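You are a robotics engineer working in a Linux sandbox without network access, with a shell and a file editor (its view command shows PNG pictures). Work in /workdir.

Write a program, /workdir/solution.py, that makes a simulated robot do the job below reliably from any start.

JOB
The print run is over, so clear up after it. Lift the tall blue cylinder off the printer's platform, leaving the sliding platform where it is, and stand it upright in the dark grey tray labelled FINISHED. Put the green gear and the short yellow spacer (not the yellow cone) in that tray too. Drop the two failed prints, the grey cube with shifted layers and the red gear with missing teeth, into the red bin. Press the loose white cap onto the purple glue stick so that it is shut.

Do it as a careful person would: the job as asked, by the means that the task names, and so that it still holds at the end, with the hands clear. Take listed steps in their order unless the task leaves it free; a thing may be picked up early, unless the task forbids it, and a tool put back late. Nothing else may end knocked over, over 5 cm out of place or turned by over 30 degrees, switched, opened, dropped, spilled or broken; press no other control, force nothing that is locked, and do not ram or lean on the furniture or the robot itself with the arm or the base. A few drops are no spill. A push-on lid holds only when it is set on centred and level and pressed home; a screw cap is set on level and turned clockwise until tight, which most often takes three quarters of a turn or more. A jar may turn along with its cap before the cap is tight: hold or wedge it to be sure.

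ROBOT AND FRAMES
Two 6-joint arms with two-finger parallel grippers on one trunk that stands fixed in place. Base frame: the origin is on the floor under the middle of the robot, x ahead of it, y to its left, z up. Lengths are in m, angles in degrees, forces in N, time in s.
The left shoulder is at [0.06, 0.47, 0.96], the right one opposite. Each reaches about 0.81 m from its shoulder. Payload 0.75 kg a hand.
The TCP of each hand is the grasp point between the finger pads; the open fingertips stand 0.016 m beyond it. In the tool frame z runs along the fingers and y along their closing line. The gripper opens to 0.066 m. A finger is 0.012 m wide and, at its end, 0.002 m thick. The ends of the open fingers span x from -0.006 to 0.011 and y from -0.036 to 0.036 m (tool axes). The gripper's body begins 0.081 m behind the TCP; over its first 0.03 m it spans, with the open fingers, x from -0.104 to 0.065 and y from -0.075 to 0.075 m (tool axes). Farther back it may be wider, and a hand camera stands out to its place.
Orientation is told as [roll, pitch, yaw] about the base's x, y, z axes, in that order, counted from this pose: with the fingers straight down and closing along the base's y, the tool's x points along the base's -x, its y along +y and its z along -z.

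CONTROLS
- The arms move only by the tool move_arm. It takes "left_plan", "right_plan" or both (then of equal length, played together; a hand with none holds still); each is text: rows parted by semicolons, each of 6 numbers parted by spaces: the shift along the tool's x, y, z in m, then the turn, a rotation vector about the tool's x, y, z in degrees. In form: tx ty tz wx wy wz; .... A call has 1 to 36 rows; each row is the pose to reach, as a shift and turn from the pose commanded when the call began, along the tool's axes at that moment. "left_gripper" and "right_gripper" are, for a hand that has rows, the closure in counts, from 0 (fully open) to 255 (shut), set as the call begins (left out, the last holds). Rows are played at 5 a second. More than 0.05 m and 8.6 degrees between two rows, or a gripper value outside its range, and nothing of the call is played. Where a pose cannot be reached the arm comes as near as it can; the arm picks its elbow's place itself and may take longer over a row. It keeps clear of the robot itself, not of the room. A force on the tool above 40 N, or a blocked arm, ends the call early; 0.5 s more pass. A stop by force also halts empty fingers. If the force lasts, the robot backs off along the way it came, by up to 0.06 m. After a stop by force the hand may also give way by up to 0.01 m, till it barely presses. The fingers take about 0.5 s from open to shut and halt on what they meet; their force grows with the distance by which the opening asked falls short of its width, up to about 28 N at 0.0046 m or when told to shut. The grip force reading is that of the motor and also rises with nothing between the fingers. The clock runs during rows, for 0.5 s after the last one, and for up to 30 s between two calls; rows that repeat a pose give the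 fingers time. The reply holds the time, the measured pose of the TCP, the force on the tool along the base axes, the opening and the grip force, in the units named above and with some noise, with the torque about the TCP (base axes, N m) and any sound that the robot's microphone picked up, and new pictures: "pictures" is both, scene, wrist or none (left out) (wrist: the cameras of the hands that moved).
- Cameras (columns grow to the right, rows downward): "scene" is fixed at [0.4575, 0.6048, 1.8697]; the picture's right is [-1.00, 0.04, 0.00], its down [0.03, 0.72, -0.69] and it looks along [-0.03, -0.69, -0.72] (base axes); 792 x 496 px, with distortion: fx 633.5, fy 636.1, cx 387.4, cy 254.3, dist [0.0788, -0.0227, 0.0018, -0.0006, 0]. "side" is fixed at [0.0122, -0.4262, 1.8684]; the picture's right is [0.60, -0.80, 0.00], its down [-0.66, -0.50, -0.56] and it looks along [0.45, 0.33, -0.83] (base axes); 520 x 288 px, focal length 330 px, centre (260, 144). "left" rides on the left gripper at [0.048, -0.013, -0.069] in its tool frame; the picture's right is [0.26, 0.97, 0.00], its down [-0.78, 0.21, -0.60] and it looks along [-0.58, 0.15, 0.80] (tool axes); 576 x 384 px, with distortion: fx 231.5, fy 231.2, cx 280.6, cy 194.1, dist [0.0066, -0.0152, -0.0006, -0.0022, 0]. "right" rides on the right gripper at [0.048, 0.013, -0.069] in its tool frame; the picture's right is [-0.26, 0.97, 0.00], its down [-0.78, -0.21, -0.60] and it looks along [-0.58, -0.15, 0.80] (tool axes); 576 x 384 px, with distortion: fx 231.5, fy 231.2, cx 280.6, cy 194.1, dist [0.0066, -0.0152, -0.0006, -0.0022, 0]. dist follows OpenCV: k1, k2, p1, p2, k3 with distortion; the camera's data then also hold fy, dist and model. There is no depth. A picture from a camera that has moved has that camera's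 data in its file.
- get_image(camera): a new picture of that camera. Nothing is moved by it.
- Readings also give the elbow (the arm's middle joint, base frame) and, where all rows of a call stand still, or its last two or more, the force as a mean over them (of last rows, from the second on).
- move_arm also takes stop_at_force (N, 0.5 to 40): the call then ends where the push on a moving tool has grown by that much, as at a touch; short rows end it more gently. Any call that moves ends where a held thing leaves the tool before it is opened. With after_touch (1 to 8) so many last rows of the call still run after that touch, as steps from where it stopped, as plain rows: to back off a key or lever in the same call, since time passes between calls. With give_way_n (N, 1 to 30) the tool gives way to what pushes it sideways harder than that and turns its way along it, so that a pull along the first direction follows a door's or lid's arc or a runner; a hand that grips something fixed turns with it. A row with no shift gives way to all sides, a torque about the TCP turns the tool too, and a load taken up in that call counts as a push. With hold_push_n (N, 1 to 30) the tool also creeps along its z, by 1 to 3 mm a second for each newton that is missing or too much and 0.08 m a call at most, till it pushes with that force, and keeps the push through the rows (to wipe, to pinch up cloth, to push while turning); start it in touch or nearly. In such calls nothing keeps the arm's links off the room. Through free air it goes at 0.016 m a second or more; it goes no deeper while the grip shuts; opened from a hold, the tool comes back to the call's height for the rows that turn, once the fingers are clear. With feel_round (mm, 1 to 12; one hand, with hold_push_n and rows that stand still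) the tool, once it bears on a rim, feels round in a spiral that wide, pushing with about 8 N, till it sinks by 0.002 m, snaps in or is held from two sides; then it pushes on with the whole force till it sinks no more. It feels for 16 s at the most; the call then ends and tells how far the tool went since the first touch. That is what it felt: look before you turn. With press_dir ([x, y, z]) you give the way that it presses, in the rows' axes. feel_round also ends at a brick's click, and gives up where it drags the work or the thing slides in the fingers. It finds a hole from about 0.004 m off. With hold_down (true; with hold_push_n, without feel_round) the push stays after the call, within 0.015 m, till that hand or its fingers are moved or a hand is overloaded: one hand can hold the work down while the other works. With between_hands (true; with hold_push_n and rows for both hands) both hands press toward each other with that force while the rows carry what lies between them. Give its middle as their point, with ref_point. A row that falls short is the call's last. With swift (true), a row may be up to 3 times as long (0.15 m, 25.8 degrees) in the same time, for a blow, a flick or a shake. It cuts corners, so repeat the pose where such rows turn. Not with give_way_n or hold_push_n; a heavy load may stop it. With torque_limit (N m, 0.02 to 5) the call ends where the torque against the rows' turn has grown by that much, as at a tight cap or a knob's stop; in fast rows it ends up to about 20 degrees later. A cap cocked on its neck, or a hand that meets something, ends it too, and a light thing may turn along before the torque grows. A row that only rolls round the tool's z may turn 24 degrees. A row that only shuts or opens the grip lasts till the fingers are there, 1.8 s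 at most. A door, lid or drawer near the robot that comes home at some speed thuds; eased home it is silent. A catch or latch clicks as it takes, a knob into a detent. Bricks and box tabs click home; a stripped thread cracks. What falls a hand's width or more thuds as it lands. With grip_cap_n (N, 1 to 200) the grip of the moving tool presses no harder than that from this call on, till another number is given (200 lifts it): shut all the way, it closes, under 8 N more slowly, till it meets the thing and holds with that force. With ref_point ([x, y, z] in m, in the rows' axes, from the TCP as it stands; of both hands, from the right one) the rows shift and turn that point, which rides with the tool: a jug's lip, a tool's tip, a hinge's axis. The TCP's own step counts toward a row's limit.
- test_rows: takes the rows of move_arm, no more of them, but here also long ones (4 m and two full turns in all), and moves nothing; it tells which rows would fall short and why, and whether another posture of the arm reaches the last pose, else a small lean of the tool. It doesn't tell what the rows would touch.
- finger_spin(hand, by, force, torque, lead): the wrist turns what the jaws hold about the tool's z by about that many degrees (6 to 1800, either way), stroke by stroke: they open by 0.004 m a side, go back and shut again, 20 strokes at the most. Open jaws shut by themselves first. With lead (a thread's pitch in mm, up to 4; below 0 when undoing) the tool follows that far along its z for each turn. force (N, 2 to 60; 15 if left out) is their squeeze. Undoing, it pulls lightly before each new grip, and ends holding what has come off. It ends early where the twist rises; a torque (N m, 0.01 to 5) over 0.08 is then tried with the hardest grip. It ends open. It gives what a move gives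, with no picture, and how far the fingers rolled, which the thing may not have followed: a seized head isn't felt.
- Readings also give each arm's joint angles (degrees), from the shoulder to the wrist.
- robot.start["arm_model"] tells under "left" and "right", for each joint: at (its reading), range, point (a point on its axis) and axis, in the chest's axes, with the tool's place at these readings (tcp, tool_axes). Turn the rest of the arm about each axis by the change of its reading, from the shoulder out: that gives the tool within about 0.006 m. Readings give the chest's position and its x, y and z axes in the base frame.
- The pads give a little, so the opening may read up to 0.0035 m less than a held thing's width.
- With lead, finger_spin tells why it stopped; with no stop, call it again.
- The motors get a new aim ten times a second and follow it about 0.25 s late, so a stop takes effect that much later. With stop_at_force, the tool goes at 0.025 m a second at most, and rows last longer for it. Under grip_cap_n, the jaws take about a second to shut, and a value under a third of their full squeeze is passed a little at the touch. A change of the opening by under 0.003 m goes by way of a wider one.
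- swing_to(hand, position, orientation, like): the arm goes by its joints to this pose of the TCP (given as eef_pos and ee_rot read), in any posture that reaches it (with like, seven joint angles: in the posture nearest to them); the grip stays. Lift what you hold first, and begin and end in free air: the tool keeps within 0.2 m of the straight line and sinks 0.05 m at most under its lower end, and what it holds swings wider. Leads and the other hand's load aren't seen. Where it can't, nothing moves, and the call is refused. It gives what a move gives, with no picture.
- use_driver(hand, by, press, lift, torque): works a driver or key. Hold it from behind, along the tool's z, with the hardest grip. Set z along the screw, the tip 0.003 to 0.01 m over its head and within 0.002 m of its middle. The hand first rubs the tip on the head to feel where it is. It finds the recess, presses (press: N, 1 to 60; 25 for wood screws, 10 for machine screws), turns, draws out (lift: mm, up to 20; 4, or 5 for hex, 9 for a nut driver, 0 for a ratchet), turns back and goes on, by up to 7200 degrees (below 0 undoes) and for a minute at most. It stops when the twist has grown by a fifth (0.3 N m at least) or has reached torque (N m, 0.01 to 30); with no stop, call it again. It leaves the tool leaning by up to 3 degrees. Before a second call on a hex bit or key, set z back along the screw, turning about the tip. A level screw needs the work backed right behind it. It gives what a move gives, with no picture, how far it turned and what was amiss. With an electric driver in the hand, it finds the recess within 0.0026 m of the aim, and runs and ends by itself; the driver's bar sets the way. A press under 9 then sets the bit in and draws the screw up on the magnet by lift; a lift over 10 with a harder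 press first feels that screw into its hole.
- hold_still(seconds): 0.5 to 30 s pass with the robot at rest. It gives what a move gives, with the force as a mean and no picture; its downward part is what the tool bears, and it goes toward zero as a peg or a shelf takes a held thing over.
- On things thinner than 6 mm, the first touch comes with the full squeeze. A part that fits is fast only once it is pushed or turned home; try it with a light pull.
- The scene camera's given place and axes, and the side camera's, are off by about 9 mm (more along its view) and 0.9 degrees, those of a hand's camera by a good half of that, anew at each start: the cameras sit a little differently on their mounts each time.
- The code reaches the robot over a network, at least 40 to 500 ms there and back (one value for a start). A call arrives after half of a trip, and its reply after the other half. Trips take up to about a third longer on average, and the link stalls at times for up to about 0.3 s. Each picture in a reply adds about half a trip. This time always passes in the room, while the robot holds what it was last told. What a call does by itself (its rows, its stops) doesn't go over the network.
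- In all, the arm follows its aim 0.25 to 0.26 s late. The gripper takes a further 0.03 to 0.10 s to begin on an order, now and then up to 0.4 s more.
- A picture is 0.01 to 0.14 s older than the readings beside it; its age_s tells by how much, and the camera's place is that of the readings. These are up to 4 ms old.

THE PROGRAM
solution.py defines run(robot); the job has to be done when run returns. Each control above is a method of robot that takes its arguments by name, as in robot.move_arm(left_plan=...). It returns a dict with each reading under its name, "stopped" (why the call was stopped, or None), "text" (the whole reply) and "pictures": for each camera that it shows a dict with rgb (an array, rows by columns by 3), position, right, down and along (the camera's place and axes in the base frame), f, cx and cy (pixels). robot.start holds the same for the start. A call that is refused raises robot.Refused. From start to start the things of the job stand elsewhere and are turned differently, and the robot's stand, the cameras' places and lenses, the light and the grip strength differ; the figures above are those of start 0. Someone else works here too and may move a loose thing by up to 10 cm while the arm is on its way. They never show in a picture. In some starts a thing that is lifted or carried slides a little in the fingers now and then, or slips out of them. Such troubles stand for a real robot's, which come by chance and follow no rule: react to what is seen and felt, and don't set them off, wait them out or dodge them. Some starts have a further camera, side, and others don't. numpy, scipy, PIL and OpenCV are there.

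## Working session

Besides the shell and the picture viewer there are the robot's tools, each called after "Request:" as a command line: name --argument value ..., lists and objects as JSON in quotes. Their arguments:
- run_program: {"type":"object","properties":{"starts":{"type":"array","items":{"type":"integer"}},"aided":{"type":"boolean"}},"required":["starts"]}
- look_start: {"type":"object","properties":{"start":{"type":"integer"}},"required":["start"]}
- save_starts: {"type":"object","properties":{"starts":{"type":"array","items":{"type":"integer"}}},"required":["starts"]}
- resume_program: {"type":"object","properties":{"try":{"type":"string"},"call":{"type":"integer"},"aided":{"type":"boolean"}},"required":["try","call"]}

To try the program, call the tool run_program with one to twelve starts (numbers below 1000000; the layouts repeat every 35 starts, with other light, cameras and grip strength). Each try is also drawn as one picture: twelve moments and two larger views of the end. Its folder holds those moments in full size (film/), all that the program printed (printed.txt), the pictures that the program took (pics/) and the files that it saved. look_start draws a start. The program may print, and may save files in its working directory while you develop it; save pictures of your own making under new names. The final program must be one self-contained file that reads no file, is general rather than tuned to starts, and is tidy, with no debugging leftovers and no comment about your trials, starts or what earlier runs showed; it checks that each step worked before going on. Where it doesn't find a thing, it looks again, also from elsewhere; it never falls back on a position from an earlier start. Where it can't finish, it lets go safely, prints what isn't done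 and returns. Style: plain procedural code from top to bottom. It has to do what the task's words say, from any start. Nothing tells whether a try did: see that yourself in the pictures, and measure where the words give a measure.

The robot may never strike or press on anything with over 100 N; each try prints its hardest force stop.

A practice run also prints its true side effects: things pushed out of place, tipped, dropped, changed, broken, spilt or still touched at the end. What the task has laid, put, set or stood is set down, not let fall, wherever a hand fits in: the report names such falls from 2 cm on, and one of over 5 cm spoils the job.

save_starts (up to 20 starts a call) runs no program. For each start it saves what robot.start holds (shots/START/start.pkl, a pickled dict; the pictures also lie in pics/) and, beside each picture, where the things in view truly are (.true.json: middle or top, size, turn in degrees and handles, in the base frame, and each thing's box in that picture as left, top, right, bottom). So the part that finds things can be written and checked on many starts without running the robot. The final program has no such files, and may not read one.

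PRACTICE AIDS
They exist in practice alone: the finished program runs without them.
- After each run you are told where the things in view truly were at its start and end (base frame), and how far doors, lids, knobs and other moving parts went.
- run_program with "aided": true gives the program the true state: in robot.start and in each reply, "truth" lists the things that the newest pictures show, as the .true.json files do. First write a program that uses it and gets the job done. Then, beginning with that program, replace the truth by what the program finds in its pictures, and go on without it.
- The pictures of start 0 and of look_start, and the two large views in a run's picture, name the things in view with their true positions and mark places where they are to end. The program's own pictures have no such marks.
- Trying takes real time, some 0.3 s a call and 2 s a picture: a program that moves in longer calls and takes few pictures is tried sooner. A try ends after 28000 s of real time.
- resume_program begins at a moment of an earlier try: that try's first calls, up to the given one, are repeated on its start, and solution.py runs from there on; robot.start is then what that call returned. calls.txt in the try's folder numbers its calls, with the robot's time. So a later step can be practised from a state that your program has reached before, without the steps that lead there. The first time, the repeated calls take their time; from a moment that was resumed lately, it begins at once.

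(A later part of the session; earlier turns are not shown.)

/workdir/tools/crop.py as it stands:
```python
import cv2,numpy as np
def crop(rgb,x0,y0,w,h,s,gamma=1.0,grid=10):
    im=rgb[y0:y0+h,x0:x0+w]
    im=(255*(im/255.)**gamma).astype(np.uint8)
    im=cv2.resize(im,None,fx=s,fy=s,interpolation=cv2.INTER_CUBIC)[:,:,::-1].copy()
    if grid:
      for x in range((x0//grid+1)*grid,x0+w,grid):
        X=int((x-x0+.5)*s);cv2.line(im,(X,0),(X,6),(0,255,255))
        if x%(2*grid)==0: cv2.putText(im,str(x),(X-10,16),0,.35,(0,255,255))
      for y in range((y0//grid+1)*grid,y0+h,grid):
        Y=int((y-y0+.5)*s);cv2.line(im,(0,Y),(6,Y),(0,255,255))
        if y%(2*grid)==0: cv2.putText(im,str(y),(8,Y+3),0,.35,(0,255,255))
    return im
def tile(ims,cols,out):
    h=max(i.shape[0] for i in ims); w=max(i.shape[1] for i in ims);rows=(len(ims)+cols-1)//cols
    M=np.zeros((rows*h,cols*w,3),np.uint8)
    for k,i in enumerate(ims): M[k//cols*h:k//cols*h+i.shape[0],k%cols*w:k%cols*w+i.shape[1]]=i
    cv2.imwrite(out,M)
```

```bash
cd /workdir && cat src/c_vision.py
```

```text
# ---------------------------------------------------------------- fitting things to one picture

# Hue range, least saturation, most saturation and least brightness, with the table taken as white.
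COLOURS = {
    "green": (95, 150, 0.16, 2.0, 0.08),
    "red": (-16, 11, 0.33, 2.0, 0.10),
    "yellow": (38, 68, 0.28, 2.0, 0.20),
    "purple": (248, 300, 0.28, 2.0, 0.10),
    "blue": (192, 217, 0.42, 2.0, 0.12),
    "slate": (195, 228, 0.14, 0.56, 0.12),
}


def lens(picture):
    return dict(f=picture["f"], fy=picture.get("fy", picture["f"]), cx=picture["cx"], cy=picture["cy"],
                dist=picture.get("dist", np.zeros(5)))


def project(view, points):
    """Pixel places of points."""
    q = (points - view["position"]) @ view["axes"].T
    depth = np.maximum(q[..., 2], 0.002)
    x, y = np.clip(q[..., 0] / depth, -9, 9), np.clip(q[..., 1] / depth, -9, 9)
    k1, k2, p1, p2, k3 = view["dist"]
    rr = np.minimum(x * x + y * y, 2.6)
    gain = 1 + rr * (k1 + rr * (k2 + rr * k3))
    u = x * gain + 2 * p1 * x * y + p2 * (rr + 2 * x * x)
    v = y * gain + 2 * p2 * x * y + p1 * (rr + 2 * y * y)
    return np.stack([view["cx"] + view["f"] * u, view["cy"] + view["fy"] * v], -1)


def sample(image, uv):
    """Values of an image at pixel places; zero outside it."""
    places = np.asarray(uv, np.float32).reshape(-1, uv.shape[-2], 2)
    return cv2.remap(image, places, None, cv2.INTER_LINEAR).reshape(uv.shape[:-1] + image.shape[2:])


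def masked(view, point_sets):
    """The view with the convex outline of each set of points, and a rim round it, left out."""
    still_open = view["open"].copy()
    for points in point_sets:
        if ((points - view["position"]) @ view["axes"][2]).max() > 0.01:
            hull = cv2.convexHull(np.rint(project(view, points)).astype(np.int32))
            cv2.fillConvexPoly(still_open, hull, 0)
            cv2.polylines(still_open, [hull], True, 0, 5)
    return dict(view, open=still_open)


def table_white(view, rgb, before):
    """The colour of the table top in a picture, or the colour from before if too little of it shows."""
    table = grid(np.arange(0.22, 0.7, 0.006), np.arange(-0.55, 0.6, 0.006), [TABLE])
    pixels = sample(rgb, project(view, table)[None])[0]
    pixels = pixels[(pixels.min(1) > 0.62 * pixels.max(1)) & (pixels.min(1) > 90) & (pixels[:, 0] > pixels[:, 2])]
    if len(pixels) < 200:
        return before
    pixels = pixels[pixels.sum(1) >= np.percentile(pixels.sum(1), 25)]
    unclipped = pixels[pixels.max(1) < 245]
    tint = np.median(unclipped if len(unclipped) > 50 else pixels, axis=0)
    return tint * np.median(pixels[:, 1]) / tint[1]


def colour_map(view, colour):
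    """How well each pixel matches a colour, from 0 to 1."""
    if colour not in view["maps"]:
        hue, saturation, value = view["hsv"].transpose(2, 0, 1)
        if colour in COLOURS:
            low, high, least, most, dark = COLOURS[colour]
            off = np.abs((hue - (low + high) / 2 + 180) % 360 - 180)
            match = ramp(-off, (low - high) / 2, 6) * ramp(saturation, least, 0.1) * ramp(-saturation, -most, 0.1)
            match *= ramp(value, dark, 0.06)
        elif colour == "black":
            match = ramp(-value, -0.4, 0.2)
        else:
            match = ramp(-saturation, -0.27, 0.1) * ramp(value, 0.45 if colour == "white" else 0.2, 0.1)
        view["maps"][colour] = match.astype(np.float32)
    return view["maps"][colour]


def inside(hull, uv):
    """Which pixel places lie inside a convex outline."""
    along = np.roll(hull, -1, 0) - hull
    outward = along[:, ::-1] * [1, -1]
    return (uv @ outward.T <= (hull * outward).sum(1)).all(-1)


def outline(view, thing, most=70):
    """Sample points along a thing's edges in a view: their places on the thing, outward normals and colours."""
    shape = SHAPES[thing["name"]]
    pieces = shape["parts"] + [("line", points) for points in shape["lines"]]
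    hulls = []
    for _, points in pieces:
        uv = project(view, placed(thing, points))
        order = cv2.convexHull(uv.astype(np.float32), returnPoints=False)[:, 0]
        hulls.append((uv[order], points[order]))
    longest = max(cv2.arcLength(uv.astype(np.float32), True) for uv, _ in hulls)
    spots, normals, colours = [], [], []
    for index, (uv, points) in enumerate(hulls):
        along = np.roll(uv, -1, 0) - uv
        lengths = np.linalg.norm(along, axis=1) + 1e-9
        ends = np.cumsum(lengths)
        stations = np.arange(0, ends[-1], max(longest / most, 1.5))
        k = np.searchsorted(ends, stations)
        share = (1 - (ends[k] - stations) / lengths[k])[:, None]
        here = uv[k] + share * along[k]
        normal = along[k, ::-1] * [1, -1] / lengths[k, None]
        covered = np.zeros(len(k), bool)
        for other in range(len(shape["parts"])):
            if other != index:
                covered |= inside(hulls[other][0], here + normal)
        keep = ~covered
        if pieces[index][0] == "line":
            ray = view["position"] - placed(thing, points.mean(0))
            keep = covered & (ray @ thing["turn"][:, 2] > 0.1 * np.linalg.norm(ray))
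        spots.append((points[k] + share * (np.roll(points, -1, 0)[k] - points[k]))[keep])
        normals.append(normal[keep])
        colours += [pieces[index][0]] * keep.sum()
    return np.concatenate(spots), np.concatenate(normals), np.array(colours)


def showing(view, thing):
    """The share of a thing that lies in the open part of a view."""
    points = corners(thing)
    ahead = (points - view["position"]) @ view["axes"][2] > 0.015
    if ahead.mean() < 0.9:
        return 0.0
    return float((sample(view["open"], project(view, placed(thing, outline(view, thing, 30)[0]))[None]) > 0.99).mean())


def edge_profiles(view, uv, normals, colours, reach):
    """Edge strength along each normal, counted only where the part's own colour ends (red may lie before red)."""
    steps = np.arange(-reach - 2, reach + 2.01, 0.5)
    path = uv[:, None] + steps[:, None] * normals[:, None]
    across = normals[:, None, ::-1] * [1, -1]
    values = sum(sample(view["image"], path + k * across) for k in (-1, 0, 1)) / 3
    change = values[:, 5:-3] - values[:, 3:-5]
    strength = np.linalg.norm(change, axis=2) / (values[:, 4:-4].mean(2) + 0.3)
    for colour in set(colours) - {"line"}:
        rows = colours == colour
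        match = sample(colour_map(view, colour), path[rows])
        if colour in COLOURS:
            beyond = match[:, 8:] * (1 - match[:, -1:] if colour == "red" else 1)
            strength[rows] *= np.clip(1.5 * (match[:, :-8] - beyond), 0, 1)
        else:
            strength[rows] *= match[:, :-8]
    return steps[4:-4], strength * (sample(view["open"], path[:, 4:-4]) > 0.99)


def find_edges(view, thing, reach):
    """For each outline point: how far out the picture's edge lies, how clear it is and whether it counts."""
    spots, normals, colours = outline(view, thing)
    uv = project(view, placed(thing, spots))
    steps, strength = edge_profiles(view, uv, normals, colours, reach)
    peaks = (strength[:, 1:-1] >= strength[:, :-2]) & (strength[:, 1:-1] > strength[:, 2:])
    merit = peaks * np.sqrt(strength[:, 1:-1]) * np.exp(-(steps[1:-1] / reach) ** 2)
    rows, k = np.arange(len(uv)), merit.argmax(1) + 1
    before, peak, after = strength[rows, k - 1], strength[rows, k], strength[rows, k + 1]
    offset = steps[k] + 0.25 * np.clip((before - after) / np.minimum(before - 2 * peak + after, -1e-9), -1, 1)
    clear = (merit.max(1) > 0) * ramp(peak, 0.025, 0.03)
    counts = sample(view["open"], uv[None])[0] > 0.99
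    teeth = SHAPES[thing["name"]].get("teeth")
    if teeth:
        rim = colours != "line"
        reached = np.where(clear[rim] > 0.5, offset[rim], -99)
        tips = maximum_filter1d(reached, 2 * int(round(rim.sum() / teeth / 2)) + 1, mode="wrap")
        counts[rim] &= reached >= tips - 0.4
    return spots, normals, colours, offset, clear, counts


def edge_slopes(view, points, normals):
    """Pixels that each edge point moves along its normal for a metre along each axis."""
    moved = project(view, points + 1e-4 * np.eye(3)[:, None]) - project(view, points)
    return (moved * normals).sum(2).T / 1e-4


def pixel_radius(view, thing):
    return SHAPES[thing["name"]]["radius"] * view["f"] / max((middle(thing) - view["position"]) @ view["axes"][2], 0.03)


def vote(view, thing, slack):
    """Slides and scales the outline to where most edges agree; returns that agreement and the moved thing."""
    spots, normals, colours = outline(view, thing, 40)
    points = placed(thing, spots)
    ray = middle(thing) - view["position"]
    pixel = np.linalg.norm(ray) / view["f"] * max(ray @ view["axes"][2] / np.linalg.norm(ray), 0.1) ** 1.5
    reach = int(np.clip(min(0.7 * pixel_radius(view, thing), 2 * max(slack[:3]) / pixel), 4, 28))
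    steps, strength = edge_profiles(view, project(view, points), normals, colours, reach + 4)
    strength = cv2.GaussianBlur(np.sqrt(np.minimum(strength, 0.16)), (0, 0), sigmaX=1 + reach / 8, sigmaY=0.01)
    first = np.cross(view["axes"][1], ray)
    first /= np.linalg.norm(first)
    across = np.linspace(-reach, reach, min(2 * reach + 1, 21)) * pixel
    on_level = slack[2] < 0.002
    shifts = grid(across, across, [0] if on_level else np.linspace(-0.15, 0.15, 11))
    shifts = shifts @ [first, np.cross(ray, first) / np.linalg.norm(ray), ray]
    if on_level:
        shifts -= shifts[:, 2:] * ray / min(ray[2], -0.01)
    k = np.rint((shifts @ edge_slopes(view, points, normals).T - steps[0]) * 2).astype(int)
    agreement = np.pad(strength, ((0, 0), (1, 1)))[np.arange(len(spots)), np.clip(k + 1, 0, len(steps) + 1)].mean(1)
    agreement = (agreement + 1e-6) / (1 + 0.03 * ((shifts / slack[:3]) ** 2).sum(1))
    best = agreement.argmax()
    return agreement[best], dict(thing, at=thing["at"] + shifts[best])


def refine(view, thing, slack, expected):
    """Fits a thing's pose to the edges. Slack is how far each of its six pose values may be from the expected.

    The fit also tells what the edges alone say: "free" is the change they ask for, "doubt" its covariance.
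    """
    prior = np.diag(1 / np.r_[slack, 0.5 if "teeth" in SHAPES[thing["name"]] else 0.25] ** 2)
    widest = float(np.clip(0.2 * pixel_radius(view, thing), 2.5, 10))
    for reach in np.rint(2 * np.geomspace(widest, 2, 5)) / 2:
        spots, normals, colours, offset, clear, counts = find_edges(view, thing, reach)
        points = placed(thing, spots)
        slopes = edge_slopes(view, points, normals)
        rows = np.c_[slopes, np.radians(np.cross(points - thing["at"], slopes)), colours != "line"]
        away = np.r_[thing["at"] - expected["at"], turn_vector(thing["turn"] @ expected["turn"].T), 0]
        change = np.zeros(7)
        for _ in range(4):
            weight = counts * clear / (1 + ((offset - rows @ change) / (reach / 3)) ** 2) ** 2
            evidence = rows.T @ (rows * weight[:, None])
            change = np.linalg.solve(evidence + prior, rows.T @ (weight * offset) - prior @ away)
        thing = nudged(thing, change[:6])
    misses = offset - rows @ change
    agrees = counts * clear * np.exp(-(misses / max(0.9, 0.02 * pixel_radius(view, thing))) ** 2 / 2)
    doubt = np.linalg.inv(evidence + np.diag(np.r_[[25] * 3, [0.001] * 3, prior[6, 6]]))
    free = doubt @ (rows.T @ (weight * misses) - np.r_[np.zeros(6), prior[6, 6] * change[6]])
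    return dict(thing, support=agrees.sum() / max(counts.sum(), 8), free=free[:6], doubt=doubt[:6, :6])


def plain_likeness(view, thing):
    """Whether a colourless thing is an even patch on bare table: bluer than it, and brighter (cap) or darker (cube)."""
    shape = SHAPES[thing["name"]]
    centre = project(view, middle(thing))
    rim = project(view, placed(thing, outline(view, thing, 40)[0]))
    face = project(view, placed(thing, lathe((0.55 * shape["radius"], shape["height"]))))
    ring = np.concatenate([centre + k * (rim - centre) for k in (1.5, 2)])
    face, ring = (uv[sample(view["open"], uv[None])[0] > 0.99][None] for uv in (face, ring))
    if min(face.size, ring.size) < 16:
        return 0.0
    bare = sample(colour_map(view, "white"), ring)[0] > 0.5
    if bare.mean() < 0.35:
        return 0.0
    face = np.log(sample(view["image"], face)[0] + 0.01)
    table = np.log(np.median(sample(view["image"], ring)[0][bare], axis=0) + 0.01)
    red, green, blue = np.median(face, axis=0) - table
    if thing["name"] == "cap":
        shade = ramp(green, 0.08, 0.12) * ramp(green + table[1], -0.2, 0.2)
    else:
        shade = ramp(-abs(green + 0.17), -0.27, 0.14)
    tint = ramp(blue - green, 0.025, 0.04) * ramp(blue - red, 0.04, 0.06) * ramp(table[0] - table[2], -0.07, 0.05)
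    return shade * tint * ramp(-face[:, 1].std(), -0.18, 0.14) * ramp(bare.mean(), 0.5, 0.3) * ramp(table[1], -0.5, 0.25)


def likeness(view, thing):
    """How sure it is, from 0 to 1, that the fitted outline shows this very thing."""
    sure = thing["support"] * ramp(showing(view, thing), 0.35, 0.3)
    colour, points = SHAPES[thing["name"]]["parts"][0]
    if sure == 0 or colour not in COLOURS:
        return float(sure and sure * plain_likeness(view, thing))
    uv = project(view, placed(thing, points.mean(0) + 0.7 * (points - points.mean(0))))[None]
    filled = sample(colour_map(view, colour) * view["open"], uv).sum() / (sample(view["open"], uv).sum() + 1)
    return float(sure * ramp(filled, 0.5, 0.4))


def seeds(view, name, low, high, level):
    """Likely places of a thing within a rectangle, best first."""
    shape = SHAPES[name]
    step, pad = max(0.002, shape["radius"] / 8), 3 * shape["radius"]
    xs, ys = (np.arange(low[k] - pad, high[k] + pad, step) for k in (0, 1))
    points = grid(xs, ys, [level + 0.55 * shape["height"]]).reshape(len(xs), len(ys), 3)
    uv = project(view, points)
    colour = shape["parts"][0][0]
    match = sample(colour_map(view, colour) * view["open"], uv)
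    size = 0.55 * shape["radius"] / step
    near, far = (cv2.GaussianBlur(match, (0, 0), k * size) for k in (1, 2.5))
    response = near - 0.7 * far - 0.1
    if colour not in COLOURS:
        tint = sample(np.log((view["image"][..., 2] + 0.03) / (view["image"][..., 0] + 0.03)), uv) * match
        inner, outer = (cv2.GaussianBlur(tint, (0, 0), k * size) for k in (1, 2.5))
        response = (inner / (near + 0.01) - outer / (far + 0.01)) * ramp(near, 0.6, 0.4) - 0.004
    wanted = ((points[..., :2] >= low) & (points[..., :2] <= high)).all(-1)
    wanted &= (points - view["position"]) @ view["axes"][2] > 0.04
    peaks = (response >= maximum_filter(response, int(3 * size) | 1)) & (response > 0) & wanted
    return [np.r_[point[:2], level] for point in points[peaks][np.argsort(-response[peaks])]]


def fit_from(view, start, slack, yaws=(0,)):
    """The best fit that begins at a rough pose, trying the given turns about the upright."""
    tries = sorted((vote(view, dict(start, turn=rz(yaw) @ start["turn"]), slack) for yaw in yaws), key=lambda t: -t[0])
    fits = []
    for _, thing in tries[:3]:
        fit = refine(view, vote(view, thing, slack)[1], slack, dict(thing, at=start["at"]))
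        fits.append(dict(fit, sure=likeness(view, fit)))
    return max(fits, key=lambda fit: fit["sure"])
```

```bash
cd /workdir && cat src/e_world.py; cat tools/lib.py tools/sv.py tools/tplan.py
```

```text
# ---------------------------------------------------------------- keeping track of the room

# Where each arm, fixed camera and thing has its values in the filter. An arm has six steady errors of
# its readings and six passing ones, which fade as it moves on; the others have a shift and a turn.
SLOTS = {"left": slice(0, 12), "right": slice(12, 24)}
SLOTS.update({name: slice(24 + 6 * k, 30 + 6 * k) for k, name in enumerate(["scene", "side", *SHAPES])})
STEADY = np.array([1.5, 1.0, 1.5, 3.0, 2.2, 1.5])
PASSING = np.array([0.15, 0.15, 0.2, 0.3, 0.25, 0.2])
WORK_AREA = np.array([[0.2, -0.68], [0.74, 0.56]])
PRINTER_AREA = np.array([[0.5, -0.55], [0.88, 0.1]])


def fade(cell, side, travel):
    keep, slot, spread = np.exp(-travel / 30), slice(SLOTS[side].start + 6, SLOTS[side].stop), cell["spread"]
    cell["errors"][slot] *= keep
    spread[slot] *= keep
    spread[:, slot] *= keep
    spread[slot, slot] += (1 - keep ** 2) * np.diag(PASSING ** 2)


def finger_corners(gap):
    """For each finger, in the tool frame: a point up its outer edge, its two tip corners, a point up its inner edge."""
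    half = np.array([[0.0143, 0.0138, -0.0135], [0.0083, 0.0007, 0.0165], [-0.0018, 0.0004, 0.0158], [-0.0119, 0.003, -0.0142]])
    return np.array([(half + [0, gap / 2, 0]) * [1, sign, 1] for sign in (1, -1)])


def find_mount(pictures, side):
    """Where a hand's camera truly sits in the tool frame, from the outline of the dark, open fingers."""
    s = SIDE[side]
    axes = np.array([[0.256 * s, 0.9667, 0], [-0.7757, 0.2054 * s, -0.5967], [-0.5769, 0.1528 * s, 0.8024]])
    position = np.array([0.0478, -0.01265 * s, -0.069])
    grey = cv2.GaussianBlur(np.float32([picture["rgb"] for picture in pictures]).mean((0, 3)), (0, 0), 0.7)
    ends = finger_corners(FULL_GAP)
    along = np.repeat(np.diff(ends, axis=1).reshape(6, 3), 8, axis=0)
    points = np.repeat(ends[:, :3].reshape(6, 3), 8, axis=0) + np.tile(np.linspace(0.15, 0.85, 8), 6)[:, None] * along

    def camera(error):
        return dict(lens(pictures[0]), position=position + error[:3], axes=axes @ turn(error[3:]).T)

    def rise(uv, normal, width):
        return sample(grey, uv + width * normal) - sample(grey, uv - width * normal)

    error = np.zeros(6)
    tangents = project(camera(error), points + 1e-3 * along) - project(camera(error), points)
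    normals = tangents[:, ::-1] * [1, -1] * np.repeat([-1, 1], 24)[:, None] / np.linalg.norm(tangents, axis=1)[:, None]
    shifts = grid(*[np.arange(-0.015, 0.0151, 0.001)] * 3)
    uv = project(camera(error), points - shifts[:, None])
    dark = sample(grey, uv - 2.5 * normals)
    error[:3] = shifts[np.clip(rise(uv, normals, 2.5) / (dark + 20), -1, 1).sum(1).argmax()]
    prior = np.diag(1 / np.array([0.005] * 3 + [0.35] * 3) ** 2)
    for reach in (5, 4, 3, 2, 2):
        uv, steps = project(camera(error), points), np.arange(-reach, reach + 0.01, 0.1)
        slope = rise(uv[:, None] + steps[:, None] * normals[:, None], normals[:, None], 0.8)
        offset = steps[slope.argmax(1)]
        weight = 4 * (slope.max(1) > 10) * (np.abs(offset) < reach - 0.05) / (1 + (3 * offset / reach) ** 2)
        rows = np.array([((project(camera(error + nudge), points) - uv) * normals).sum(1) / nudge.sum()
                         for nudge in np.diag([1e-5] * 3 + [1e-2] * 3)]).T
        error += np.linalg.solve(rows.T @ (rows * weight[:, None]) + prior, rows.T @ (weight * offset) - prior @ error)
    return camera(error)


def aimed(cell, view):
    """The view with its camera where the filter now puts it, and how the filter's errors move that camera."""
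    camera, slopes = view["camera"], np.zeros((6, len(cell["errors"])))
    if camera in SIDE:
        tool, mount = tool_pose(cell, camera), cell[camera]["mount"]
        slopes[:, SLOTS[camera]] = np.tile(tool["slopes"], 2)
        position, axes, pivot = placed(tool, mount["position"]), mount["axes"] @ tool["turn"].T, tool["at"]
    else:
        error, given = cell["errors"][SLOTS[camera]], view["given"]
        slopes[:, SLOTS[camera]] = np.eye(6)
        position = pivot = given["position"] + error[:3]
        axes = np.array([given["right"], given["down"], given["along"]]) @ turn(error[3:]).T
    return dict(view, position=position, axes=axes, pivot=pivot, slopes=slopes)


def arm_outlines(cell, side):
    """Sets of points that enclose an arm's links, its hand and its load."""
    tool, ball = tool_pose(cell, side), lathe((0.03, -0.04), (0.05, 0), (0.03, 0.04))[::4]
    root, elbow, wrist = tool["joints"][[0, 2, 3]]
    body = slab(0.17, 0.15, [-0.13, -0.06], 0.05, (-0.02, 0))
    fingers = slab(0.04, cell[side]["gap"] + 0.03, [-0.07, 0.016])
    return [np.r_[root + ball, elbow + ball], np.r_[elbow + ball, wrist + ball], np.r_[wrist + ball, placed(tool, body)],
            np.r_[placed(tool, fingers), corners(held_pose(cell, side)) if cell[side]["load"] else ball + wrist]]


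def make_view(cell, camera, picture):
    """A picture with its camera, white-balanced on the table top, with the robot's own parts left out."""
    rgb = picture["rgb"].astype(np.float32)
    view = aimed(cell, dict(lens(picture), camera=camera, given=picture, maps={}))
    view["open"] = np.pad(np.ones(np.subtract(rgb.shape[:2], 4), np.float32), 2)
    if camera in SIDE:
        ends = finger_corners(cell[camera]["gap"])
        fingers = [np.vstack([f[1:3], f[1] + 1.9 * (f[0] - f[1]), f[2] + 2.2 * (f[3] - f[2]), [-0.02, 0.1 * sign, -0.05]])
                   for f, sign in zip(ends, (1, -1))]
        view = masked(view, [placed(tool_pose(cell, camera), finger) for finger in fingers])
    else:
        view = masked(view, arm_outlines(cell, "left") + arm_outlines(cell, "right"))
    white = table_white(view, rgb, cell["white"].get(camera, np.float32([200, 183, 163])))
    cell["white"][camera] = white
    view["image"] = cv2.GaussianBlur(rgb / white, (0, 0), 0.7)
    view["hsv"] = cv2.cvtColor(view["image"], cv2.COLOR_RGB2HSV)
    return view


def leverage(arm):
    """Converts a small shift and turn about one point to those of a point that lies an arm away from it."""
    matrix = np.eye(6)
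    matrix[:3, 3:] = np.radians(np.cross(np.eye(3), arm).T)
    return matrix


def surprise(fit, expected):
    """The change of pose that the edges of a fit ask for."""
    return np.r_[fit["at"] - expected["at"], turn_vector(fit["turn"] @ expected["turn"].T)] + fit["free"]


def sight_slopes(view, thing):
    """How the filter's errors change where a view shows a thing."""
    slopes = -leverage(thing["at"] - view["pivot"]) @ view["slopes"]
    slopes[:, SLOTS[thing["name"]]] += np.eye(6)
    return slopes


def absorb(cell, view, fit):
    """Updates the filter with a fit, unless the two disagree."""
    thing, ray = cell["things"][fit["name"]], middle(fit) - view["position"]
    big = "walls" in SHAPES[fit["name"]]
    floor = np.diag([(0.002 if big else 0.0004) ** 2 + 0.003 ** 2 * ray @ ray] * 3 + [1 if big else 6] * 3)
    floor[:3, :3] += 0.015 ** 2 * np.outer(ray, ray)
    slopes, miss = sight_slopes(view, fit), surprise(fit, thing)
    weights = np.linalg.inv(slopes @ cell["spread"] @ slopes.T + fit["doubt"] + floor)
    if miss @ weights @ miss > 22:
        return False
    gain = cell["spread"] @ slopes.T @ weights
    change = gain @ miss
    cell["errors"] += change
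    spread = cell["spread"] - gain @ slopes @ cell["spread"]
    cell["spread"] = (spread + spread.T) / 2
    for name, other in cell["things"].items():
        cell["things"][name] = nudged(other, change[SLOTS[name]])
    thing = cell["things"][fit["name"]]
    thing["trust"] = max(thing["trust"], fit["sure"] * min(1, pixel_radius(view, fit) / 20))
    return True


def boxes(cell):
    return [cell["things"][name] for name in ("tray", "bin") if name in cell["things"]]


def resting_level(cell, name, at):
    """Height of what lies under a place: the table, the floor of the tray or bin, or the printer's platform."""
    if "walls" not in SHAPES[name] and any(within(box, at) for box in boxes(cell)):
        return TABLE + 0.004
    if name == "cap" and "stick" in cell["things"] and np.abs(at - placed(cell["things"]["stick"], UP * SEATED)).max() < 0.015:
        return TABLE + SEATED
    return PLATFORM if name == "cylinder" and at[2] > TABLE + 0.06 else TABLE


def believe(cell, thing, doubt=0.1, trust=0.0):
    """Starts to track a thing anew, standing upright at about this pose."""
    name, slot = thing["name"], SLOTS[thing["name"]]
    at = np.r_[thing["at"][:2], resting_level(cell, name, thing["at"])]
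    cell["things"][name] = dict(name=name, at=at, turn=rz(bearing(thing["turn"][:, 0])), trust=trust)
    cell["spread"][slot] = cell["spread"][:, slot] = 0
    cell["spread"][slot, slot] = np.diag(np.array([doubt, doubt, 0.0005 if at[2] == TABLE else 0.001, 0.3, 0.3, 30]) ** 2)


def adopt(cell, view, fit):
    """Takes a fit as a thing's new place, unless its height, size or lean rule that out."""
    before = dict(cell["things"]), cell["spread"].copy()
    believe(cell, fit)
    if absorb(cell, view, fit):
        return True
    cell["things"], cell["spread"] = before
    return False


def prism_corners(row):
    x, y, yaw, length, width, corner, low, high = row
    return placed(dict(at=np.array([x, y, 0]), turn=rz(yaw)), slab(2 * length, 2 * width, [low, high], corner))


def unhidden(cell, view, thing):
    """The view without the well-known things that may stand in front of this one."""
    screens, centre = [], middle(thing)
    for name, other in cell["things"].items():
        if name != thing["name"] and other["trust"] > 0.3:
            rows = prisms(other)
            now, nearer = prism_distances([centre, centre + 0.01 * (view["position"] - centre)], rows)
            big = "walls" in SHAPES[thing["name"]] and "walls" not in SHAPES[name]
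            screens += [prism_corners(row) for row, hides in zip(rows, nearer < now) if hides or big]
    return masked(view, screens)


def slack_in(cell, view, thing):
    """How far a fit may stray from the place and lean expected in this view."""
    if view["camera"] not in SIDE:
        return np.array([0.05, 0.05, 0.001, 0.3, 0.3, 10])
    slopes = sight_slopes(view, thing)
    slopes[:, SLOTS[thing["name"]]] = 0
    spread = np.sqrt(np.diag(slopes @ cell["spread"] @ slopes.T))
    return np.r_[0.05, 0.05, 0.003 + spread[2], 1 + spread[3:5], 10]


def candidates(cell, view, name, area, level, most=5):
    """Fits of a thing at its likeliest places in a rectangle, best first."""
    others = [other for other in cell["things"].values() if other["name"] != name]
    plain = SHAPES[name]["parts"][0][0] not in COLOURS
    bare = masked(view, [corners(other) for other in others if other["name"] == "bin" or
                         (plain and other["name"] in ("tray", "stick", "cylinder"))])
    fits = []
    for at in seeds(bare, name, *area, level)[:most]:
        start = dict(name=name, at=at, turn=np.eye(3))
        if showing(view, start) > 0.2:
            yaws = SHAPES[name].get("yaws", [0])
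            fits.append(fit_from(unhidden(cell, view, start), start, slack_in(cell, view, start), yaws))
    return sorted(fits, key=lambda fit: -fit["sure"])


def home_area(name):
    """The rectangle and the height at which a thing is to be looked for at first."""
    return (PRINTER_AREA, PLATFORM) if name == "cylinder" else (WORK_AREA, TABLE)


def track(cell, view, name, wanted=False):
    """Looks for one thing in a view, first where it is thought to be. True if the view shows it."""
    thing = cell["things"].get(name)
    area, level = home_area(name)
    if thing:
        clear = unhidden(cell, view, thing)
        in_sight = showing(clear, thing) > 0.3 and pixel_radius(view, thing) > 5
        if in_sight:
            yaws = (0, 90, 180, 270) if name == "cube" and thing["trust"] < 0.7 else (0,)
            fit = fit_from(clear, thing, slack_in(cell, view, thing), yaws)
            if thing["trust"] > 0.4 and fit["support"] > 0.55:
                fit["sure"] = max(fit["sure"], 0.5)
            in_place = np.linalg.norm(np.subtract(*project(view, np.array([middle(fit), middle(thing)])))) < pixel_radius(view, thing)
            if fit["sure"] > 0.45 and (absorb(cell, view, fit) or in_place and thing["trust"] > 0.3 and not wanted):
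                return True
            if fit["sure"] > 0.6 and adopt(cell, view, fit):
                return True
        if not (wanted or in_sight or thing["trust"] < 0.3):
            return False
        if thing["trust"] > 0.3:
            area, level = np.clip(thing["at"][:2] + [[-0.15], [0.15]], [0.15, -0.75], [0.9, 0.65]), thing["at"][2]
    for fit in candidates(cell, view, name, area, level):
        near = thing and np.linalg.norm(fit["at"] - thing["at"]) < 0.15
        better = fit["sure"] * min(1, pixel_radius(view, fit) / 20) > (thing["trust"] if thing else 0)
        if fit["sure"] > 0.45 and near and absorb(cell, view, fit):
            return True
        if fit["sure"] > (0.6 if thing else 0.4) and (near or better) and adopt(cell, view, fit):
            return True
    return False


def held_pose(cell, side):
    """The pose in the room of what a hand holds."""
    tool, load = tool_pose(cell, side), cell[side]["load"]
    return dict(load, at=placed(tool, load["at"]), turn=tool["turn"] @ load["turn"])


def measure_load(cell, side, view):
    """Fits what the hand holds, in the tool frame, since it may have slid in the fingers."""
    load = cell[side]["load"]
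    view = dict(view, position=cell[side]["mount"]["position"], axes=cell[side]["mount"]["axes"])
    slack = np.array([0.005, 0.001, 0.005, 2, 8, 2])
    fit = refine(view, vote(view, load, slack)[1], slack, load)
    if fit["support"] < 0.5:
        return False
    lever, miss = leverage(load["at"] - PINCH), surprise(fit, load)
    noise = fit["doubt"] + lever @ np.diag([0.0008] * 3 + [3] * 3) ** 2 @ lever.T
    for spread in ([0.0005, 0.0002, 0.0005, 0.4, 0.6, 0.4], [0.005, 0.0003, 0.005, 1, 6, 1]):
        prior = lever @ np.diag(spread) ** 2 @ lever.T
        weights = np.linalg.inv(prior + noise)
        if miss @ weights @ miss < 9:
            break
    cell[side]["load"] = nudged(load, prior @ weights @ miss)
    return True


def observe(cell, camera, picture, wanted=None):
    """Brings the filter up to date with one picture. Returns the names of the things that it shows."""
    view, shown = make_view(cell, camera, picture), set()
    held = [cell[side]["load"]["name"] for side in SIDE if cell[side]["load"]]
    if camera in SIDE and cell[camera]["load"]:
        if measure_load(cell, camera, view):
            shown.add(cell[camera]["load"]["name"])
        view = masked(view, [corners(held_pose(cell, camera))])
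    for name in SHAPES:
        if name not in held + cell["binned"] and track(cell, aimed(cell, view), name, name == wanted):
            shown.add(name)
    cell["shown"] = shown
    return shown


def glance(cell, wanted=None):
    """Takes pictures with the fixed cameras, until one shows what is wanted. Returns all that they show."""
    shown = set()
    for camera in cell["fixed"]:
        if wanted not in shown:
            shown |= observe(cell, camera, cell["robot"].get_image(camera=camera)["pictures"][camera], wanted)
    return shown


def look(cell, side, wanted=None):
    """Takes a picture with a hand's camera from where it is."""
    reply = play(cell, side, [cell[side]["aim"]], pictures="wrist")
    picture = reply["pictures"].get(side) or cell["robot"].get_image(camera=side)["pictures"][side]
    arm = cell[side]
    if len(arm["album"]) < 4 and arm["gap"] > FULL_GAP - 0.0004:
        arm["album"].append(picture)
        arm["mount"] = find_mount(arm["album"], side)
    return observe(cell, side, picture, wanted)


def set_up(robot):
    """The state of the whole job, with what the first pictures show."""
    start = robot.start
    size = max(slot.stop for slot in SLOTS.values())
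    cell = dict(robot=robot, things={}, binned=[], unclear=[], white={}, printer=None, ground=np.zeros((0, 2)), heard="",
                snapped=False, busy="right", errors=np.zeros(size), spread=np.zeros((size, size)),
                fixed=[camera for camera in ("scene", "side") if camera in start["pictures"]])
    for side in SIDE:
        cell["spread"][SLOTS[side], SLOTS[side]] = np.diag(np.r_[STEADY, PASSING] ** 2)
        album = [start["pictures"][side]]
        cell[side] = dict(load=None, ways=np.zeros(6, int), learnt=np.zeros((2, 6)), album=album, mount=find_mount(album, side))
    read(cell, start)
    for camera in cell["fixed"]:
        along = np.r_[start["pictures"][camera]["along"], 0, 0, 0]
        cell["spread"][SLOTS[camera], SLOTS[camera]] = np.diag([0.012 ** 2] * 3 + [1.2] * 3) + 0.02 ** 2 * np.outer(along, along)
        observe(cell, camera, start["pictures"][camera])
    return cell
import sys,glob,types,time
sys.path[:0]=['/workdir/tools']
from dev import shot,truth,pickle,json
from crop import crop,tile
exec(compile(''.join(open(f).read() for f in sorted(glob.glob('/workdir/src/*.py'))),'/workdir/build.py','exec'))
open('/workdir/build.py','w').write(''.join(open(f).read() for f in sorted(glob.glob('/workdir/src/*.py'))))
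np.set_printoptions(suppress=True,linewidth=200,precision=3)
def draw(v,ths,s=1,col=(255,255,0)):
    im=cv2.resize((np.clip(v['image']*.75,0,1)*255).astype(np.uint8)[:,:,::-1],None,fx=s,fy=s,interpolation=cv2.INTER_CUBIC if s>=1 else cv2.INTER_AREA)
    im=(im*(.6+.4*cv2.resize(v['open'],None,fx=s,fy=s))[...,None]).astype(np.uint8)
    for t in ths:
        if (t['at']-v['position'])@v['axes'][2]<.02: continue
        sp,n,c=outline(v,t)
        for a in project(v,placed(t,sp)): cv2.circle(im,tuple((((a+.5)*s-.5)*16).round().astype(int)),10,col,-1,cv2.LINE_AA,4)
    return im
def load_run(d):
    L,V=pickle.load(open(d+'/log.pkl','rb'))
    for _,_,r in L:
        for p in r.get('pictures',{}).values(): p['rgb']=cv2.imdecode(p['rgb'],cv2.IMREAD_COLOR)
    return L,V
def state_at(L,V,call,before=False):
    """call = number printed in the trace"""
    k=[i for i,v in enumerate(V) if v['call']==call-1][0]
    cell=pickle.loads(V[k]['state']);cam=V[k]['cam']
    if before:
        b=pickle.loads(V[k-1]['state']);cell['things']=b['things'];cell['spread']=b['spread'];cell['errors']=b['errors']
    return cell,cam,L[call-1][2]['pictures'][cam]
def show(L,V,call,s=.7):
    cell,cam,pic=state_at(L,V,call);v=make_view(cell,cam,pic)
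    held={cell[h]['load']['name']:held_pose(cell,h) for h in SIDE if cell[h]['load']}
    im=draw(v,[t for k,t in {**cell['things'],**held}.items() if k not in cell['binned']],s);cv2.putText(im,str(call),(3,14),0,.5,(0,255,255));return im
from lib import *
L,V=load_run(glob.glob('/workdir/runs/'+sys.argv[1])[0]);s=float(sys.argv[2]);tile([show(L,V,int(c),s) for c in sys.argv[3:]],int(1250/(576*s)),'/workdir/view/a.png')
from lib import *
rng=np.random.default_rng(int(sys.argv[3])) if len(sys.argv)>3 else None
for n in range(int(sys.argv[1]),int(sys.argv[2])):
    s,T=shot(n);t0=time.time()
    cell=dict(things={k:dict(name=k,at=t[:3].copy(),turn=rz(t[3]),trust=1) for k,t in T.items()},left=dict(load=None),right=dict(load=None),printer=T['cylinder'][:2])
    cell['ground']=cv2.convexHull(np.float32([t[:2] for k,t in T.items() if k!='cylinder']))[:,0]
    out=[]
    for k,g in GOALS.items():
        if rng and k!='cylinder':
            th=cell['things'][k];rows=obstacles(cell,[k])
            while 1:
                at=th['at']+rz(rng.uniform(0,360))[:,0]*rng.uniform(.04,.1)
                if at[0]>T['bin'][0]-.22 and prism_distances([at+.005*UP],rows).min()>SHAPES[k]['radius']+.008 and not any(within(b,at) for b in boxes(cell)): break
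            th['at']=at
        p=choose_transfer(cell,k,g)
        if not p:
            q=choose_transfer(cell,k,'table')
            out.append('%s NONE%s %s'%(k,'(relay)' if q else '',(cell['things'][k]['at']-T['bin'][:3])[:2].round(3)));cell['things'].pop(k);continue
        ld=as_load(p['tool'],cell['things'][k]);th=cell['things'].pop(k);r=choose_release(cell,p['side'],ld,g)
        at=placed(r['tool'],ld['at'])
        if g=='tray': cell['things'][k]=dict(th,at=at)
        tip=lean(dict(turn=r['tool']['turn']@ld['turn']))
        if not rng or min(p['room'],r['room'])<.004: out.append('%s %s%.0f %.0f/%.0f%s'%(k[:3],p['side'][0],tilt_of(p['tool']),p['room']*1e3,r['room']*1e3,' z%.0f%s'%((at[2]-.94)*100,' T%.0f'%tip if tip>2 else '') if g=='bin' else ''))
    if out: print(n,' | '.join(out),'%.0fs'%(time.time()-t0),flush=True)
```

```bash
cd /workdir && ls runs/009_start7 && awk '/see_to cube/{f=1} f' runs/009_start7/trace.txt | sed -n '/== see_to cube/,/see_to cube ->/p' | cut -c1-170 | head -60; echo ======; sed -n '/== see_to cube/,/see_to cube ->/p' runs/009_start19/trace.txt | cut -c1-170 | head -50
```

```text
calls.txt
film
film.png
log.pkl
pics
printed.txt
solution.py
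trace.txt
 75  == see_to cube
 75   == search cube
 75    == confirm cube
 75    confirm cube -> False
 76    travel right True [ 290. -470. 1170.] tilt 8 miss 1 q [  0 -27  94  -1 103   8]
 78    == comb cube
 79     travel right True [ 326.   -9. 1128.] tilt 20 miss 4 q [60 27 40 -1 92  7]
 80     see right want cube MISSING  bin,cyl,gre,red 
 81     travel right True [ 413.    7. 1069.] tilt 50 miss 2 q [ 65  24  67 -43  58  69]
 82     see right want cube MISSING  cyl 
 83     travel right True [ 290. -470. 1170.] tilt 8 miss 1 q [  1 -26  94  -1 103   8]
 84     travel left True [ 360.  250. 1140.] tilt 0 miss 2 q [-34   5  68  -5 109  -2]
 85     see left want cube MISSING  bin,cap,red,sti 
 86     travel left True [ 497.  278. 1128.] tilt 20 miss 3 q [-21  12  63  -4  86  -2]
 87     see left want cube MISSING   
 88     travel left True [ 316.  -60. 1113.] tilt 30 miss 2 q [-62  31  39  -5  81  -2]
 89     see left want cube MISSING  cyl,gre,spa,tra 
 90     travel left True [ 290.  470. 1170.] tilt 8 miss 2 q [  2 -26  94  -4 106  -2]
 91     travel right True [ 502. -187. 1128.] tilt 20 miss 4 q [33 23 47 -1 90  7]
 92     see right want cube MISSING  cyl,spa,tra 
 93     travel right True [ 360. -350. 1140.] tilt 0 miss 2 q [ 22  -6  81  -2 104   8]
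 94     see right want cube MISSING  tra 
 95     travel right True [ 526. -358. 1137.] tilt 10 miss 1 q [ 14  21  45  -1 102   8]
 96     see right want cube MISSING  spa 
 97     travel right True [ 290. -470. 1170.] tilt 8 miss 4 q [  0 -26  94  -1 103   7]
 98     travel left True [ 360.  450. 1140.] tilt 0 miss 3 q [ -2 -10  84  -4 107  -3]
 99     see left want cube MISSING  cap,sti 
100     travel left True [ 525.  451. 1137.] tilt 10 miss 4 q [  0  18  52  -5 103  -3]
101     see left want cube MISSING   
102     travel left True [ 290.  470. 1170.] tilt 8 miss 3 q [  2 -25  93  -5 106  -2]
103     travel right True [ 360. -550. 1140.] tilt 0 miss 3 q [-15  -8  83  -1 104   7]
104     see right want cube MISSING   
105     travel right True [ 526. -545. 1137.] tilt 10 miss 2 q [ -9  19  48  -1 102   8]
106     see right want cube MISSING   
106    comb cube -> False
106   search cube -> False
106  see_to cube -> False
======
 76  == see_to cube
 76   == search cube
 76    == confirm cube
 77     travel right True [ 499.  -98. 1082.] tilt 30 miss 2 q [40 24 56 -1 68 -1]
 78     see right want cube MISSING [0.1 3.1 0.5] bin,cap,cyl 
 79     travel right True [ 494. -140. 1143.] tilt 30 miss 1 q [ 34  22  49  10  80 -21]
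 80     see right want cube MISSING [0.1 3.1 0.5] bin,cap,cyl 
 80    confirm cube -> False
 81    travel right True [ 290. -470. 1170.] tilt 8 miss 2 q [  1 -26  94  -1 103   0]
 83    == comb cube
 84     travel right True [ 326.   -9. 1128.] tilt 20 miss 4 q [61 26 42 -1 91  0]
 85      adopt right cube [550. -57. 942.] 0.42 [-5.2 -3.6  0.5]
 85     see right want cube OK [-5.2 -3.8  0.5] bin,cap,cub,sti 
 86     travel right True [ 494. -105. 1082.] tilt 30 miss 2 q [40 22 60 -1 66 -1]
 87     see right want cube MISSING [-5.7 -3.7  0.5] bin,cap,cyl 
 88     travel right True [ 429.  -29. 1069.] tilt 50 miss 1 q [ 57  15  82 -32  39  41]
 89     see right want cube MISSING  bin,cap 
 90     travel right True [ 290. -470. 1170.] tilt 8 miss 1 q [  0 -26  94   0 103  -1]
 91     travel left True [ 360.  250. 1140.] tilt 0 miss 2 q [-35   5  69  -2 107  -1]
 92     see left want cube MISSING  bin,cap,sti 
 93     travel left True [ 496.  225. 1128.] tilt 20 miss 3 q [-35  25  44  15  99 -53]
 94     see left want cube MISSING  sti 
 95     travel left True [ 316.  -60. 1113.] tilt 30 miss 4 q [-63  32  38  -2  80  -1]
 96     see left want cube MISSING  cyl,gre,red,spa,tra 
 97     travel left True [ 290.  470. 1170.] tilt 8 miss 0 q [  1 -25  93  -1 104  -1]
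 98     travel right True [ 502. -187. 1128.] tilt 20 miss 2 q [33 23 46 -1 90 -1]
 99     see right want cube MISSING  bin,cyl,red,spa,tra 
100     travel right True [ 360. -350. 1140.] tilt 0 miss 2 q [ 22  -5  81  -1 104  -1]
101     see right want cube MISSING  cyl,gre,spa,tra 
102     travel right True [ 526. -358. 1137.] tilt 10 miss 1 q [ 14  22  45  -1 102  -1]
103     see right want cube MISSING  cyl,gre,spa,tra 
104     travel right True [ 290. -470. 1170.] tilt 8 miss 2 q [  1 -26  94  -1 103  -1]
105     travel left True [ 360.  450. 1140.] tilt 0 miss 3 q [ -3  -9  85  -2 105  -2]
106     see left want cube MISSING  cap 
107     travel left True [ 525.  451. 1137.] tilt 10 miss 1 q [ -2  19  50  -2 102  -1]
108     see left want cube MISSING  sti 
109     travel left True [ 290.  470. 1170.] tilt 8 miss 2 q [  1 -25  93  -2 104  -1]
110     travel right True [ 360. -550. 1140.] tilt 0 miss 2 q [-15  -8  83  -1 103  -1]
111     see right want cube MISSING   
112     travel right True [ 526. -545. 1137.] tilt 10 miss 3 q [ -9  20  48  -1 101  -1]
113     see right want cube MISSING   
113    comb cube -> False
113   search cube -> False
113  see_to cube -> False
```

```bash
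cd /workdir && python3 tools/sv.py 009_start19 1 78 80 85 87 && cp view/a.png view/b.png && python3 tools/sv.py 009_start7 1 80 82 89 92; grep -n "cub" runs/009_start7/trace.txt | head -8 | cut -c1-250
```

```text
91: 75  == see_to cube
92: 75   == search cube
93: 75    == confirm cube
94: 75    confirm cube -> False
96: 78    == comb cube
98: 80     see right want cube MISSING  bin,cyl,gre,red 
100: 82     see right want cube MISSING  cyl 
103: 85     see left want cube MISSING  bin,cap,red,sti 
```

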